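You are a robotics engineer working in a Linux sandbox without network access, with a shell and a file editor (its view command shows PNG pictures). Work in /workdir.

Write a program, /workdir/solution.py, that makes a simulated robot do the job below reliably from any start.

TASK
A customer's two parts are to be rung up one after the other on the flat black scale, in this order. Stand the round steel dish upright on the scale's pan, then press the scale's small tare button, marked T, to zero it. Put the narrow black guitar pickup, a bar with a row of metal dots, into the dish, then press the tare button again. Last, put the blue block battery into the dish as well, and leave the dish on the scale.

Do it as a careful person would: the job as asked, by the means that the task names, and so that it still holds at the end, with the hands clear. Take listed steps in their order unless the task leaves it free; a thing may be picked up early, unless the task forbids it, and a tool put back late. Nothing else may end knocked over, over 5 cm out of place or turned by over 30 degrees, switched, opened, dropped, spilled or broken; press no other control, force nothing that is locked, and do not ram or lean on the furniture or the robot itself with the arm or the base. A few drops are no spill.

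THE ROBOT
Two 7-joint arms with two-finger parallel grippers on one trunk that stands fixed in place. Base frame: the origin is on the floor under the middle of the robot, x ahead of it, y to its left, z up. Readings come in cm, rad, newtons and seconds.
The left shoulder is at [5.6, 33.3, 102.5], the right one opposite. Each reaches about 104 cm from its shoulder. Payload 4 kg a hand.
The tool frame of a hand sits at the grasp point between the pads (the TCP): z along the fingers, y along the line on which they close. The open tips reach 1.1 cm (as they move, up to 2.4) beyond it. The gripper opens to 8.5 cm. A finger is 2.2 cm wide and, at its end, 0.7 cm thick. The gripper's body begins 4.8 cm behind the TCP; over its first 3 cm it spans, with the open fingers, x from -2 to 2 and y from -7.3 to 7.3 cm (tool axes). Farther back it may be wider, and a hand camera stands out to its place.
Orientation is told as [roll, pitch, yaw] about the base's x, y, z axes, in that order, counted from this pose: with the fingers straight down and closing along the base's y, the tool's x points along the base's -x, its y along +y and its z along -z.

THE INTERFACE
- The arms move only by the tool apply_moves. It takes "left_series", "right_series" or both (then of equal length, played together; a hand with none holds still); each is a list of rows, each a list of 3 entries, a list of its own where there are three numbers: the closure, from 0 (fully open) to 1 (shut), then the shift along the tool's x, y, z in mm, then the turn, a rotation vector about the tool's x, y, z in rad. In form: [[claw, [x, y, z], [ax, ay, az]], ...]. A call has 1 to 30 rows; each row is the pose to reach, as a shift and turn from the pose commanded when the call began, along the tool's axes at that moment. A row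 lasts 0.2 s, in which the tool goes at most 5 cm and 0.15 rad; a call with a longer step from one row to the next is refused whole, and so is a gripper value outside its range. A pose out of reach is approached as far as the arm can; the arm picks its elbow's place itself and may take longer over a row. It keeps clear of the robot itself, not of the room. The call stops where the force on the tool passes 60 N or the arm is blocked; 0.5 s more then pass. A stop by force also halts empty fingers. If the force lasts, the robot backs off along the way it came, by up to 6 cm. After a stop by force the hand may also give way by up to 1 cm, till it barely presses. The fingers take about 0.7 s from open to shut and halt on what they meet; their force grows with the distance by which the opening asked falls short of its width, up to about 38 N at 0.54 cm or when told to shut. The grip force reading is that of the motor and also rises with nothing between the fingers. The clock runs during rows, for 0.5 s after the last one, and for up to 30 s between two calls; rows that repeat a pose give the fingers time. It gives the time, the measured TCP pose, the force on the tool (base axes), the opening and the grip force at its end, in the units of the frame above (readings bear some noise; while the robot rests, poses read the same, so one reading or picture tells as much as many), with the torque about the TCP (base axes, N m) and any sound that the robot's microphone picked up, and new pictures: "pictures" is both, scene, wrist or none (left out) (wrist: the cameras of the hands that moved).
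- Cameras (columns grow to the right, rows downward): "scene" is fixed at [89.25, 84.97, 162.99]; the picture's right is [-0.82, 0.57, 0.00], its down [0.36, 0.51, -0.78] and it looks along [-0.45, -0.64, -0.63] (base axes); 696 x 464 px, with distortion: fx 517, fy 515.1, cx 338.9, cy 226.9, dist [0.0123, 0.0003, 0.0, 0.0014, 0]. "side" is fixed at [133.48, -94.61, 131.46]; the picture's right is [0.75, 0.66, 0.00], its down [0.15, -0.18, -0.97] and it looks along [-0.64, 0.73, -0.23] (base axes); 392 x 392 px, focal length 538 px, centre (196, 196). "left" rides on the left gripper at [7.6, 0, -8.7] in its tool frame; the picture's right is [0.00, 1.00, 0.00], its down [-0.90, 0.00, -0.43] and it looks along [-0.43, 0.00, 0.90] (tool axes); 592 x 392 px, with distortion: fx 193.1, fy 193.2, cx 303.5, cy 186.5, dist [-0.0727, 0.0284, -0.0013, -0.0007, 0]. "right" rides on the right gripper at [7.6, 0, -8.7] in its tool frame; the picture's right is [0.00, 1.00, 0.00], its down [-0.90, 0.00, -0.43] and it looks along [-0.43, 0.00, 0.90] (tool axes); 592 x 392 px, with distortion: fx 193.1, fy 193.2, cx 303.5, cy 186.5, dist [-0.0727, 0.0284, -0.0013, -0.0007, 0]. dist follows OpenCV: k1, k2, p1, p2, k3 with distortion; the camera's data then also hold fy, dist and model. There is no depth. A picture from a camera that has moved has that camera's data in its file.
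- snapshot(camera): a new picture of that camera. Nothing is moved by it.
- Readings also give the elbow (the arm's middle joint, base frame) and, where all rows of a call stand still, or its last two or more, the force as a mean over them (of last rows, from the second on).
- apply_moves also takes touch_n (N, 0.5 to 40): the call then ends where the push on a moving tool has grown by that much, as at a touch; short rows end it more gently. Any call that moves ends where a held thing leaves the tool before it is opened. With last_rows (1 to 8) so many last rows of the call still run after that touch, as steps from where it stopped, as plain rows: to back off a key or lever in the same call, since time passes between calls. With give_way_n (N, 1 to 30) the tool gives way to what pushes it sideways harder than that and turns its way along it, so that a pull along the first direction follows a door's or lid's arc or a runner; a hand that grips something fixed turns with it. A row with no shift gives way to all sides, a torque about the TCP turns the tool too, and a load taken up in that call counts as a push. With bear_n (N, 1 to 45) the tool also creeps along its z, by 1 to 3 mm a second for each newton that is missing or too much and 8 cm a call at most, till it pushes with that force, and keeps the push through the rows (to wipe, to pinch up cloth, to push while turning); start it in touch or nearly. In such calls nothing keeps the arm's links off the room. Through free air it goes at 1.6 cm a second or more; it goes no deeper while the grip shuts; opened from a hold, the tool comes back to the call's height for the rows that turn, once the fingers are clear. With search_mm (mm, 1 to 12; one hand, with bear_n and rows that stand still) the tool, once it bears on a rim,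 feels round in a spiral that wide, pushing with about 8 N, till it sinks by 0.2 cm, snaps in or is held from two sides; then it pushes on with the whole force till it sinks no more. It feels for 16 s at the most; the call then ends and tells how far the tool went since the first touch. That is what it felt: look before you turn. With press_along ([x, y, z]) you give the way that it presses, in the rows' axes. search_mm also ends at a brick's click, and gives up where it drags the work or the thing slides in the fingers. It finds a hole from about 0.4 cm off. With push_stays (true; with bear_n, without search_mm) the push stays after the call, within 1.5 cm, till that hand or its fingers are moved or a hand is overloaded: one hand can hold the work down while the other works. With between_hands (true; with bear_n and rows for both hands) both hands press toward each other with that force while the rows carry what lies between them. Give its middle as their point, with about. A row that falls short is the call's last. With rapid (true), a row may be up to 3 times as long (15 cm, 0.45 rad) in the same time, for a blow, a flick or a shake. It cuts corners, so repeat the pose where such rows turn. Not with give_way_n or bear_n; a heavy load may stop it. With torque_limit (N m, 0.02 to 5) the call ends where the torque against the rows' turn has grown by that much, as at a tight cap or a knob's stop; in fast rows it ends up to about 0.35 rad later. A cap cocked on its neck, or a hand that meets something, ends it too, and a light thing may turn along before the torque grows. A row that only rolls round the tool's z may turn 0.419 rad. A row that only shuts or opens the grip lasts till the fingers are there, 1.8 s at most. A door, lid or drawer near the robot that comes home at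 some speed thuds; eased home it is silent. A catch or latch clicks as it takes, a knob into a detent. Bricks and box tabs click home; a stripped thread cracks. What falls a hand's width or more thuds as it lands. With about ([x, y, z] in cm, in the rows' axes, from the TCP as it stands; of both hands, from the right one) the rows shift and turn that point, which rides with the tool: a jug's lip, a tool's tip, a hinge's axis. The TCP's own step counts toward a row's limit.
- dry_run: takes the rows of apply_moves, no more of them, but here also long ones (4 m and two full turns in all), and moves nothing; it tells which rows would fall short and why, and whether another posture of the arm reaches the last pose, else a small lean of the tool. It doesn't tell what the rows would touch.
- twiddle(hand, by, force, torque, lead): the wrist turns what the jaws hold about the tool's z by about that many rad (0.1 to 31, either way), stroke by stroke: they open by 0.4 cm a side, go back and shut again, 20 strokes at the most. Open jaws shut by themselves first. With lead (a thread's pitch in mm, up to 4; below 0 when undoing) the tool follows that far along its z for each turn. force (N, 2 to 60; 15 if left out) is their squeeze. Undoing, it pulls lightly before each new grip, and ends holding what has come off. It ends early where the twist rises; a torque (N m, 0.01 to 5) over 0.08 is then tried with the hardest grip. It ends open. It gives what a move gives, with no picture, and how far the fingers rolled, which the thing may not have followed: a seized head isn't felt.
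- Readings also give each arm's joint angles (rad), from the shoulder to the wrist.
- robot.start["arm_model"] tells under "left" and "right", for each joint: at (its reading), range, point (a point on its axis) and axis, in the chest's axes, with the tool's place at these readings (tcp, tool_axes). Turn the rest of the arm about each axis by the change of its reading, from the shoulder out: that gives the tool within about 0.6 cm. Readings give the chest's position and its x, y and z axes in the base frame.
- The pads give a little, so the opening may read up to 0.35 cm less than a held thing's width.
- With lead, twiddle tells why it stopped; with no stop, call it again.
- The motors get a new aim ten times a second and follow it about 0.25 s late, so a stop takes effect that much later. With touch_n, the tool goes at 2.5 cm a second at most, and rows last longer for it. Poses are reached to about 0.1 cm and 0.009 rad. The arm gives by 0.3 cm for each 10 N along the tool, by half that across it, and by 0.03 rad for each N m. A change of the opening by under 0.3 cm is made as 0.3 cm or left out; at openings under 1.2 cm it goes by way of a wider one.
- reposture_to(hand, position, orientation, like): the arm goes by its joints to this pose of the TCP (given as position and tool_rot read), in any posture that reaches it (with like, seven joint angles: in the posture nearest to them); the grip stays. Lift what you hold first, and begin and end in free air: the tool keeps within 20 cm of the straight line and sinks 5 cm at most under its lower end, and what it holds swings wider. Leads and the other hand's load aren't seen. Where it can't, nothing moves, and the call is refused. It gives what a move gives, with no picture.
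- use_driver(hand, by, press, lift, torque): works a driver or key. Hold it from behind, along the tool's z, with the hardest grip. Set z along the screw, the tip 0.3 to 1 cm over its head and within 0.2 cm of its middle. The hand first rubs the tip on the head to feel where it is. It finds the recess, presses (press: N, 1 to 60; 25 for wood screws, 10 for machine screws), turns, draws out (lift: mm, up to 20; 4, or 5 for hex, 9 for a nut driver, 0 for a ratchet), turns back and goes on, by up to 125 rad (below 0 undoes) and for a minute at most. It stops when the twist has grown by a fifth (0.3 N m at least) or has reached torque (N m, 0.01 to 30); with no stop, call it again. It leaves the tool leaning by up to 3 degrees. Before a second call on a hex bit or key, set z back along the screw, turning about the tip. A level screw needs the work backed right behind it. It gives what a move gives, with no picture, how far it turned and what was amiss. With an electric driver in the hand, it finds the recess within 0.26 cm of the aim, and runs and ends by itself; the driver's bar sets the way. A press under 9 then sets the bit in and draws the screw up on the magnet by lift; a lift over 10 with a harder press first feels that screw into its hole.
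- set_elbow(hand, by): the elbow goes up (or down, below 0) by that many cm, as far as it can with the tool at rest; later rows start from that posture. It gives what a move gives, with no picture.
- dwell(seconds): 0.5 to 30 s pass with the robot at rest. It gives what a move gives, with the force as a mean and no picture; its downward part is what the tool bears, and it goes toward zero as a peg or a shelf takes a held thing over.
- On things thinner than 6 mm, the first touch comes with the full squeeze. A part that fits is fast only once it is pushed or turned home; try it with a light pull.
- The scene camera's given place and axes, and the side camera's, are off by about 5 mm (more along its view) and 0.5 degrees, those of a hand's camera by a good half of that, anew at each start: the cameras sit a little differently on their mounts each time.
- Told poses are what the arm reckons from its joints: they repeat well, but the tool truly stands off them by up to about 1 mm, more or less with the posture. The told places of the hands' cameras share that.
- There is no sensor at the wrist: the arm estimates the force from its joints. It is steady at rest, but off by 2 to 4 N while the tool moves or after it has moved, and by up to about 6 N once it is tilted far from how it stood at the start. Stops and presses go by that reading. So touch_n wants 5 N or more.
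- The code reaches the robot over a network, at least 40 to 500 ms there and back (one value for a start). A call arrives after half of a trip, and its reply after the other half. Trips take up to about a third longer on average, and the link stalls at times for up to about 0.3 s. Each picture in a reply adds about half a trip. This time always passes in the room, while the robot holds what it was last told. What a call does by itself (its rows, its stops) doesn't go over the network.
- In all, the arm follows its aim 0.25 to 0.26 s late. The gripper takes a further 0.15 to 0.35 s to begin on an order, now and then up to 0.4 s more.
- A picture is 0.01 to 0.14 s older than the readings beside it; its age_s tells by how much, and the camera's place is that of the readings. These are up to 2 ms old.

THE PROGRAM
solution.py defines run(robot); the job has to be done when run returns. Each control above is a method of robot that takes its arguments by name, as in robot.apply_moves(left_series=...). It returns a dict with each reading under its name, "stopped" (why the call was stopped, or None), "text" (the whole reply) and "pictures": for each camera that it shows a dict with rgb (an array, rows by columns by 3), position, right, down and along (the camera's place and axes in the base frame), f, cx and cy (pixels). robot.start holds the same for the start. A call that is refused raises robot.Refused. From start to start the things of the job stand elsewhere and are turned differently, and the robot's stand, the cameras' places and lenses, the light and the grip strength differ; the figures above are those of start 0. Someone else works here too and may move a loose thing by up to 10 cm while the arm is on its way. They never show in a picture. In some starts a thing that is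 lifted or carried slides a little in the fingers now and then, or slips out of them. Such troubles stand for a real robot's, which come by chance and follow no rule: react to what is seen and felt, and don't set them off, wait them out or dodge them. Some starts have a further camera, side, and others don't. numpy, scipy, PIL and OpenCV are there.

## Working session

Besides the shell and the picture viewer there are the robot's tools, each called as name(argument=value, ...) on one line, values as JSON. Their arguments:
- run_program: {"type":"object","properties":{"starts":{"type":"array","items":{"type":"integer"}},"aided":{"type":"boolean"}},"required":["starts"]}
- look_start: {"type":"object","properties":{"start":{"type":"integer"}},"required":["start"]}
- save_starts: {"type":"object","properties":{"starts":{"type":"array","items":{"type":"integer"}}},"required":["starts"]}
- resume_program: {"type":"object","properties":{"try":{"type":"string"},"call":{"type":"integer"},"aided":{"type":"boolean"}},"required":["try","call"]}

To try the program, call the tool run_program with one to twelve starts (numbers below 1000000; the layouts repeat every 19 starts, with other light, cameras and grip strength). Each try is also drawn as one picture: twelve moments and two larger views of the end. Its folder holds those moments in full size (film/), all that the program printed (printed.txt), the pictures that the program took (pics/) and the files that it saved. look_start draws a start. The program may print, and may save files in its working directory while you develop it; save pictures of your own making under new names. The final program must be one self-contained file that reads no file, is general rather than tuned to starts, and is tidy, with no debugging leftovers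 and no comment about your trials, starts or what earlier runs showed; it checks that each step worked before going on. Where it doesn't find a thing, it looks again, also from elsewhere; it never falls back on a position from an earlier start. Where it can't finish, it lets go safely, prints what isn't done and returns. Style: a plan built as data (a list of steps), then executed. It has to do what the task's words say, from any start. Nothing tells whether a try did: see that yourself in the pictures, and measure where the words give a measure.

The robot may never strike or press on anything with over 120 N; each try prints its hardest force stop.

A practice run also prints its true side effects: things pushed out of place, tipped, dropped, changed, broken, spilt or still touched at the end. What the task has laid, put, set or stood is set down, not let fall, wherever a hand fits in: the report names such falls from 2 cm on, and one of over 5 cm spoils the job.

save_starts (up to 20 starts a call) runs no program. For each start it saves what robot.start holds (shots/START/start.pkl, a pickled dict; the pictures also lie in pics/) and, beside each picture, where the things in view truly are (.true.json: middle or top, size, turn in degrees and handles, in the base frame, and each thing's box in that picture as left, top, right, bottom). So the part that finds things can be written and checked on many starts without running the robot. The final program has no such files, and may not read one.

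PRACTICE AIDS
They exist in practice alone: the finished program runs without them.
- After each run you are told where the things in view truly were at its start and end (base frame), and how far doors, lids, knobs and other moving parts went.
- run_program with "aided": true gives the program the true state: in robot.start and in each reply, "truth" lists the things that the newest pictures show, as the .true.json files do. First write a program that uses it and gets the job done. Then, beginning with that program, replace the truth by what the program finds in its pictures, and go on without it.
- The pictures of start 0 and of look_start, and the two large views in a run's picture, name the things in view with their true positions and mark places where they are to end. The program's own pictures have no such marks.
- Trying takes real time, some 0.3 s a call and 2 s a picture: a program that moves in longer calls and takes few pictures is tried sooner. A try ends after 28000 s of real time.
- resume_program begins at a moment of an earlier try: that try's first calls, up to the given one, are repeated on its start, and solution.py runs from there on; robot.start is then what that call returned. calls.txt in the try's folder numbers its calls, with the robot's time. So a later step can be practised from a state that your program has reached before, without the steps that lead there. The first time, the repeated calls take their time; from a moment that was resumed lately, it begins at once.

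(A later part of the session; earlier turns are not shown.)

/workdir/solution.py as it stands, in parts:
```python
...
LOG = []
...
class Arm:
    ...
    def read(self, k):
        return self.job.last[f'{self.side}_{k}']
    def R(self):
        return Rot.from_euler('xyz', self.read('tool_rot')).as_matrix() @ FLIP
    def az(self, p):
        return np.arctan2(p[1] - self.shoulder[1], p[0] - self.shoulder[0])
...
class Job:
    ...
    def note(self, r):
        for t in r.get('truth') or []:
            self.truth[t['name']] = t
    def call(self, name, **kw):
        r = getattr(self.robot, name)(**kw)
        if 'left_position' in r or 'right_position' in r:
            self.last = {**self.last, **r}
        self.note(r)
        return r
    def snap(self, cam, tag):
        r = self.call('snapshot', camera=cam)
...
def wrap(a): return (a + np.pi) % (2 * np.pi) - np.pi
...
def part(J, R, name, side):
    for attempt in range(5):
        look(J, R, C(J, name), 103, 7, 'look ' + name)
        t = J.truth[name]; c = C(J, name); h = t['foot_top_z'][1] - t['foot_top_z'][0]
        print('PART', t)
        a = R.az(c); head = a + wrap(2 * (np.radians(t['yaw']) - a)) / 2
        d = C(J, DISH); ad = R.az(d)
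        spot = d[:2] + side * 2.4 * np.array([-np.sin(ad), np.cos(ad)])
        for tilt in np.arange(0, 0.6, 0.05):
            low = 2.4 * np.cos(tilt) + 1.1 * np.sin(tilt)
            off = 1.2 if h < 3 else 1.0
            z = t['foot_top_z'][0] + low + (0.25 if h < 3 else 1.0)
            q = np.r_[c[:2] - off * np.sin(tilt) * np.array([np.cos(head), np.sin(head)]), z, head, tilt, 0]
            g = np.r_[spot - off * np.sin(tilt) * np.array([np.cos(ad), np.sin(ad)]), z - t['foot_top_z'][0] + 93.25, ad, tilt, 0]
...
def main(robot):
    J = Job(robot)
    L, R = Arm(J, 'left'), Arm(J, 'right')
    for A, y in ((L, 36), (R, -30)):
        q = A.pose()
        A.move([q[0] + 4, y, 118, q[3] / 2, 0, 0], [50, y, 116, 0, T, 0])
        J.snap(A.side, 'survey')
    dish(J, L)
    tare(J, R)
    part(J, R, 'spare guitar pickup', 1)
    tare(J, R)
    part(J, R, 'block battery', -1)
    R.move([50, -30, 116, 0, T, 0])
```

View /workdir/view/log2.png

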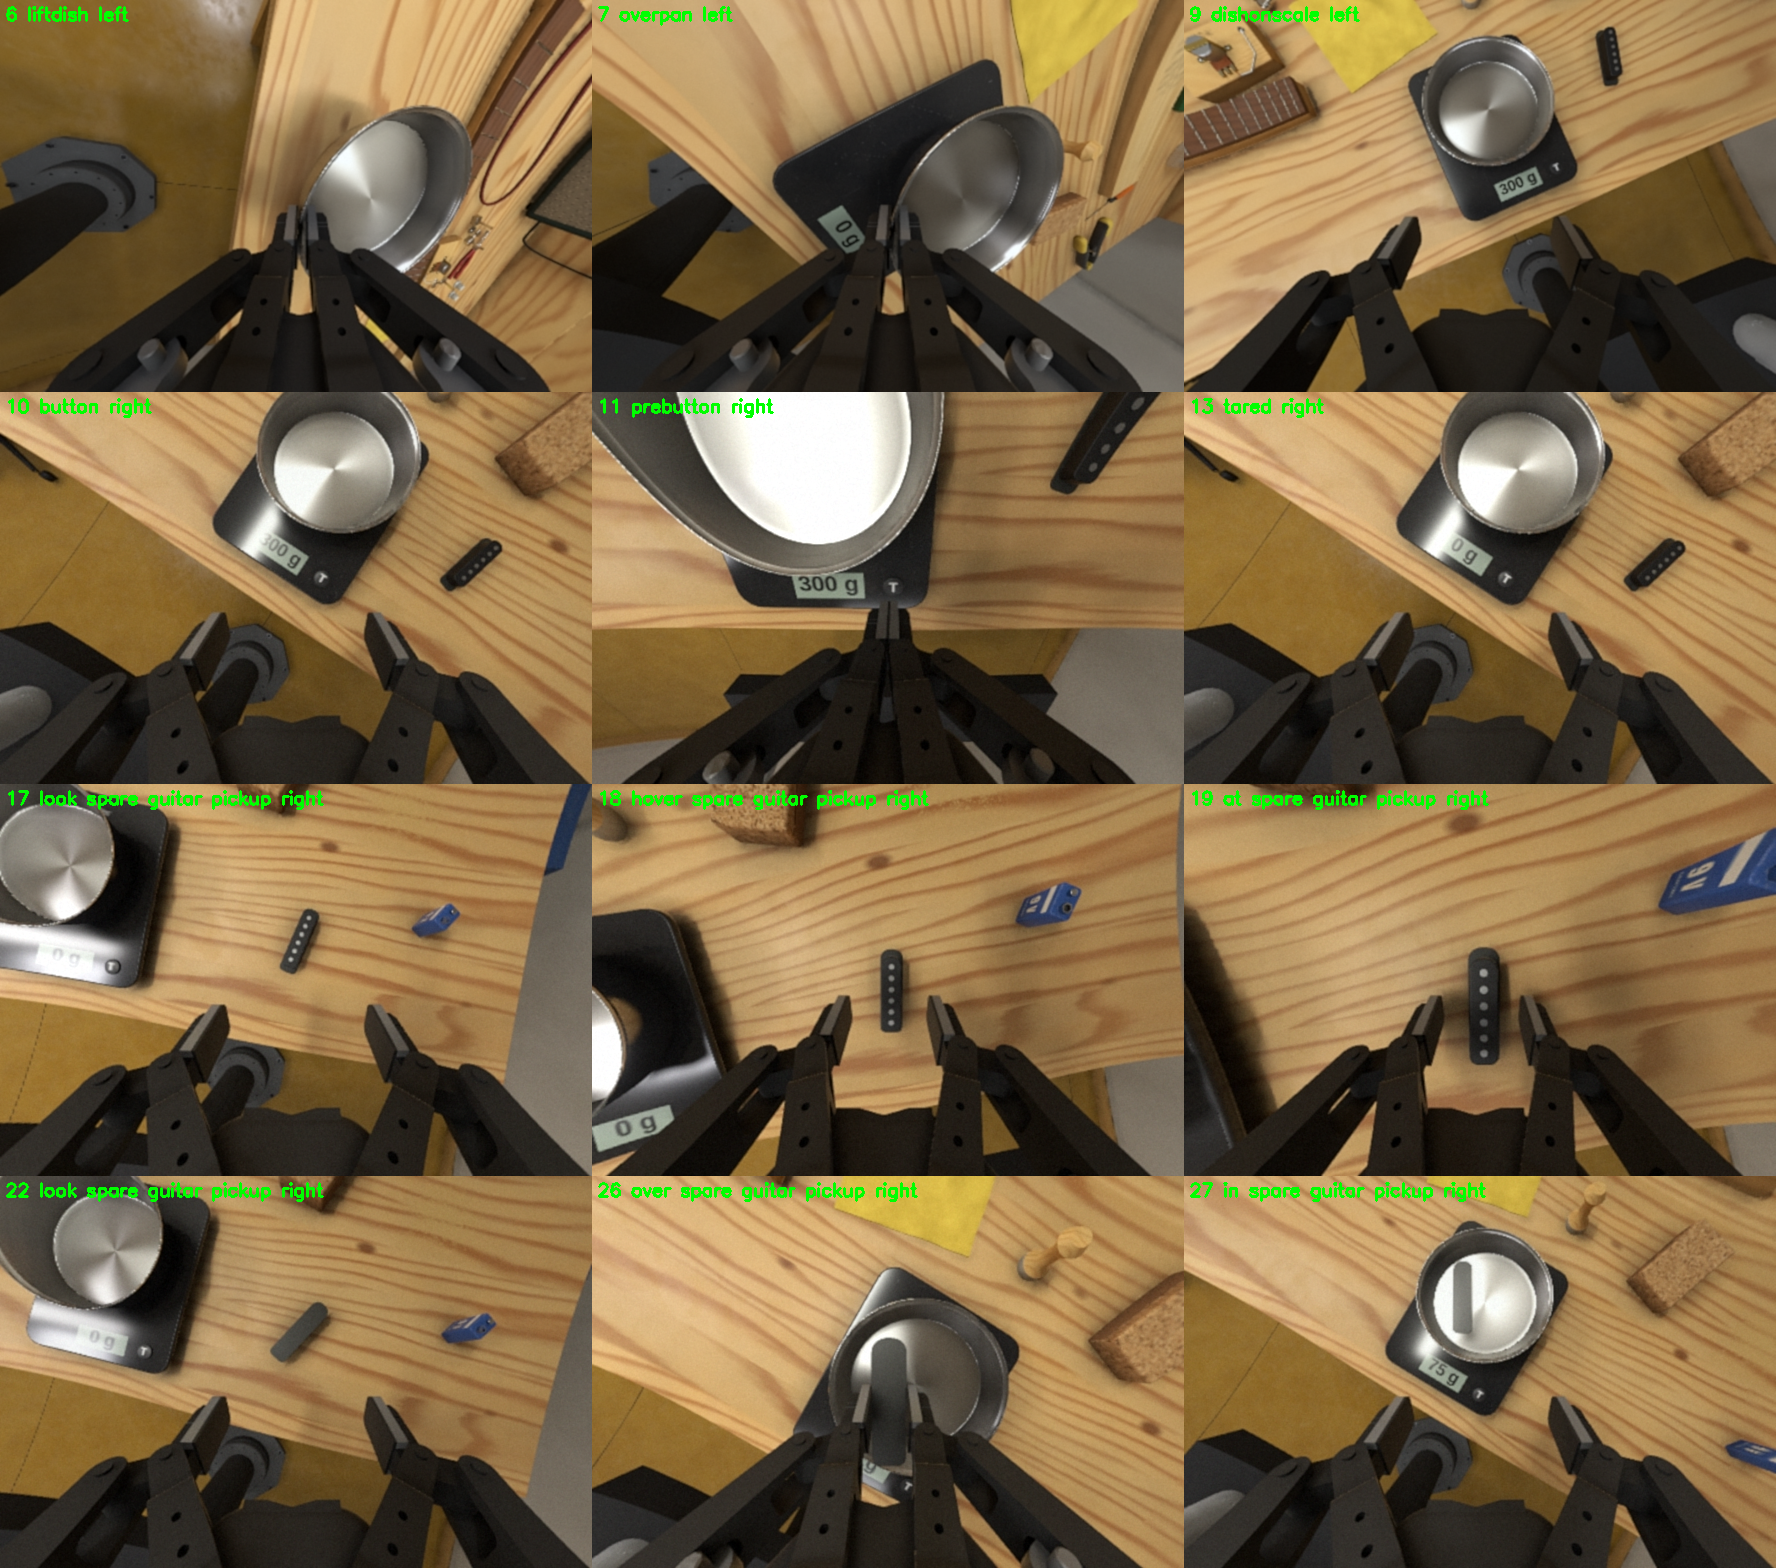

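View /workdir/view/log.png

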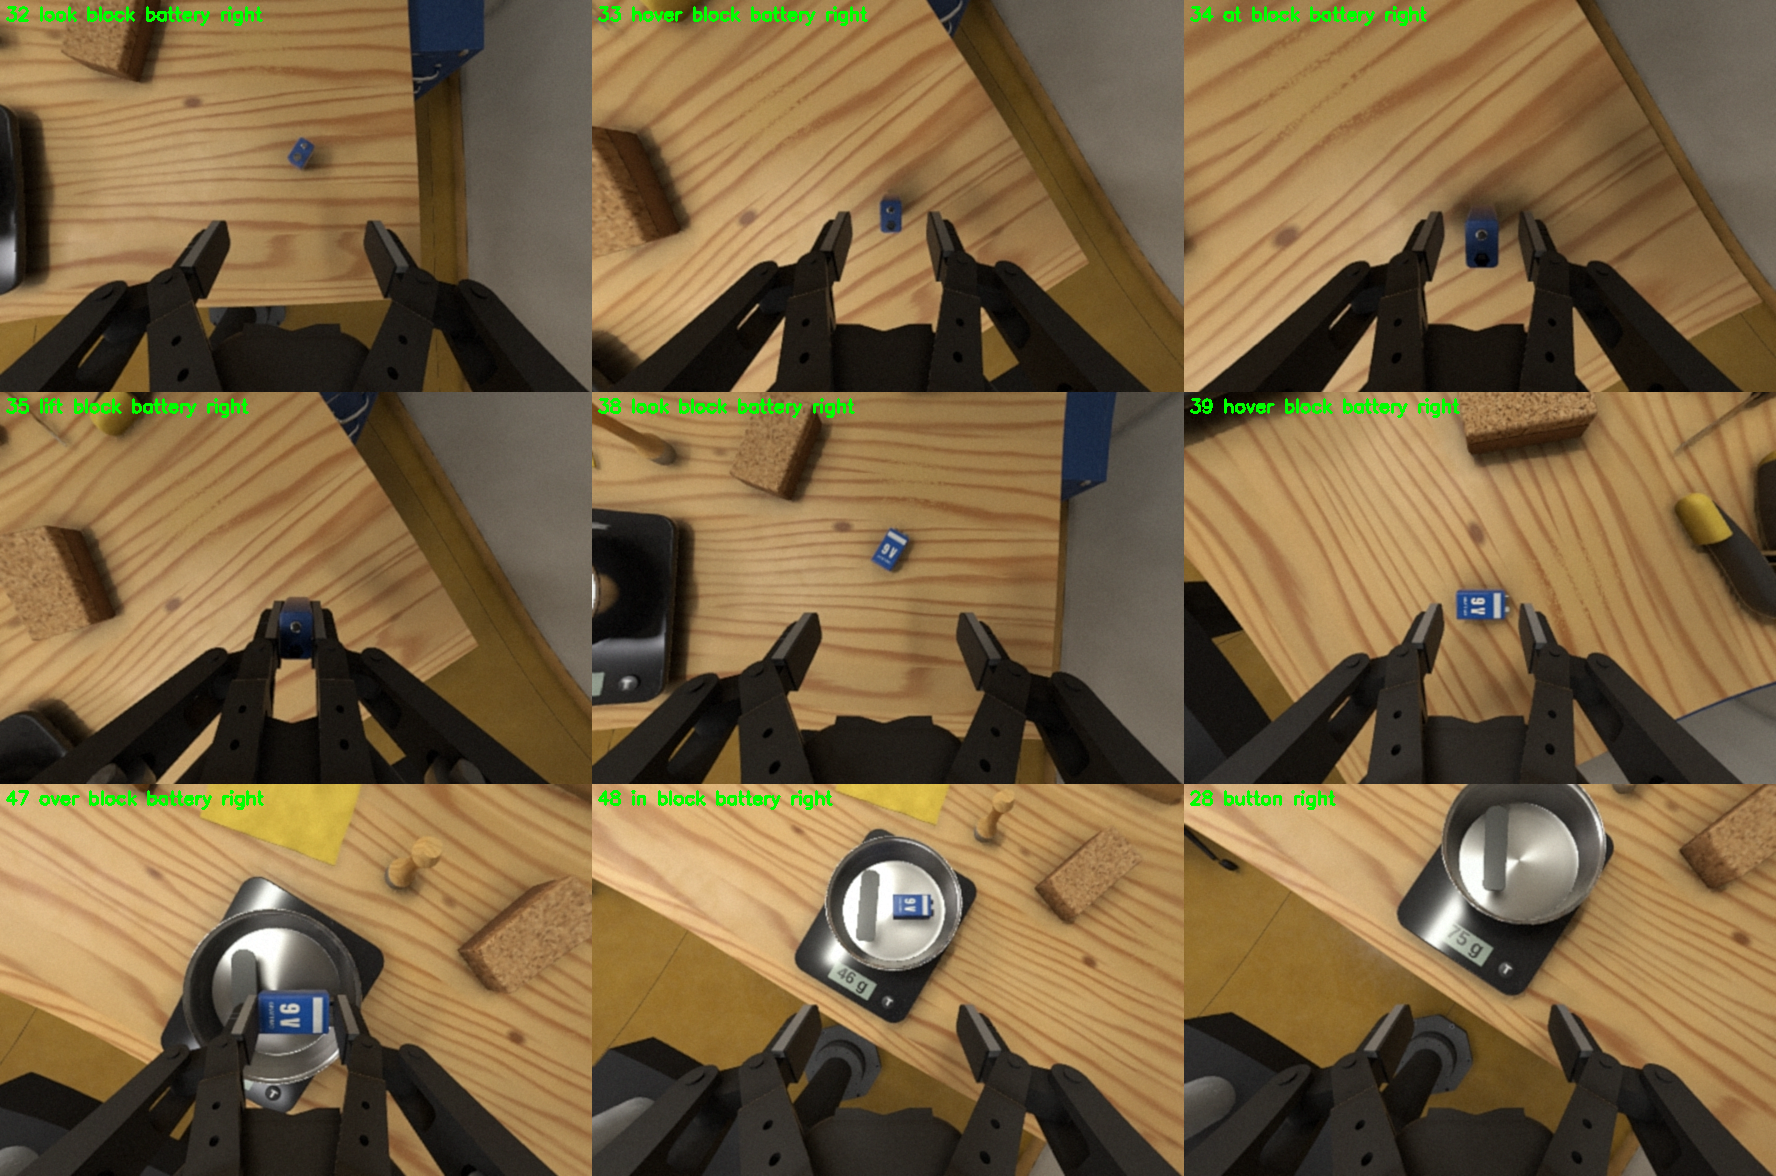

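```bash
cd /workdir; python3 - <<'E'
s=open('solution.py').read()
s=s.replace("a = R.az(c); head = a + wrap(2 * (np.radians(t['yaw']) - a)) / 2","a = R.az(c); head = a + wrap(2 * (np.radians(t['yaw'] + (90 if 'batt' in name and h < 3 else 0)) - a)) / 2")
s=s.replace("            LOG","            LOG").replace("        self.note(r)\n        return r","        self.note(r)\n        if r.get('heard'): print('HEARD', r['heard'])\n        return r")
s=s.replace("""    J = Job(robot)
    L, R""","""    J = Job(robot)
    for cam in robot.start['pictures']:
        LOG.append(('start', cam, robot.start['pictures'][cam], robot.start['truth'], {k: v for k, v in J.last.items() if k not in ('pictures', 'arm_model', 'truth')}))
    L, R""")
open('solution.py','w').write(s); open('dev_aided.py','w').write(s)
E
```

```text
(no output)
```

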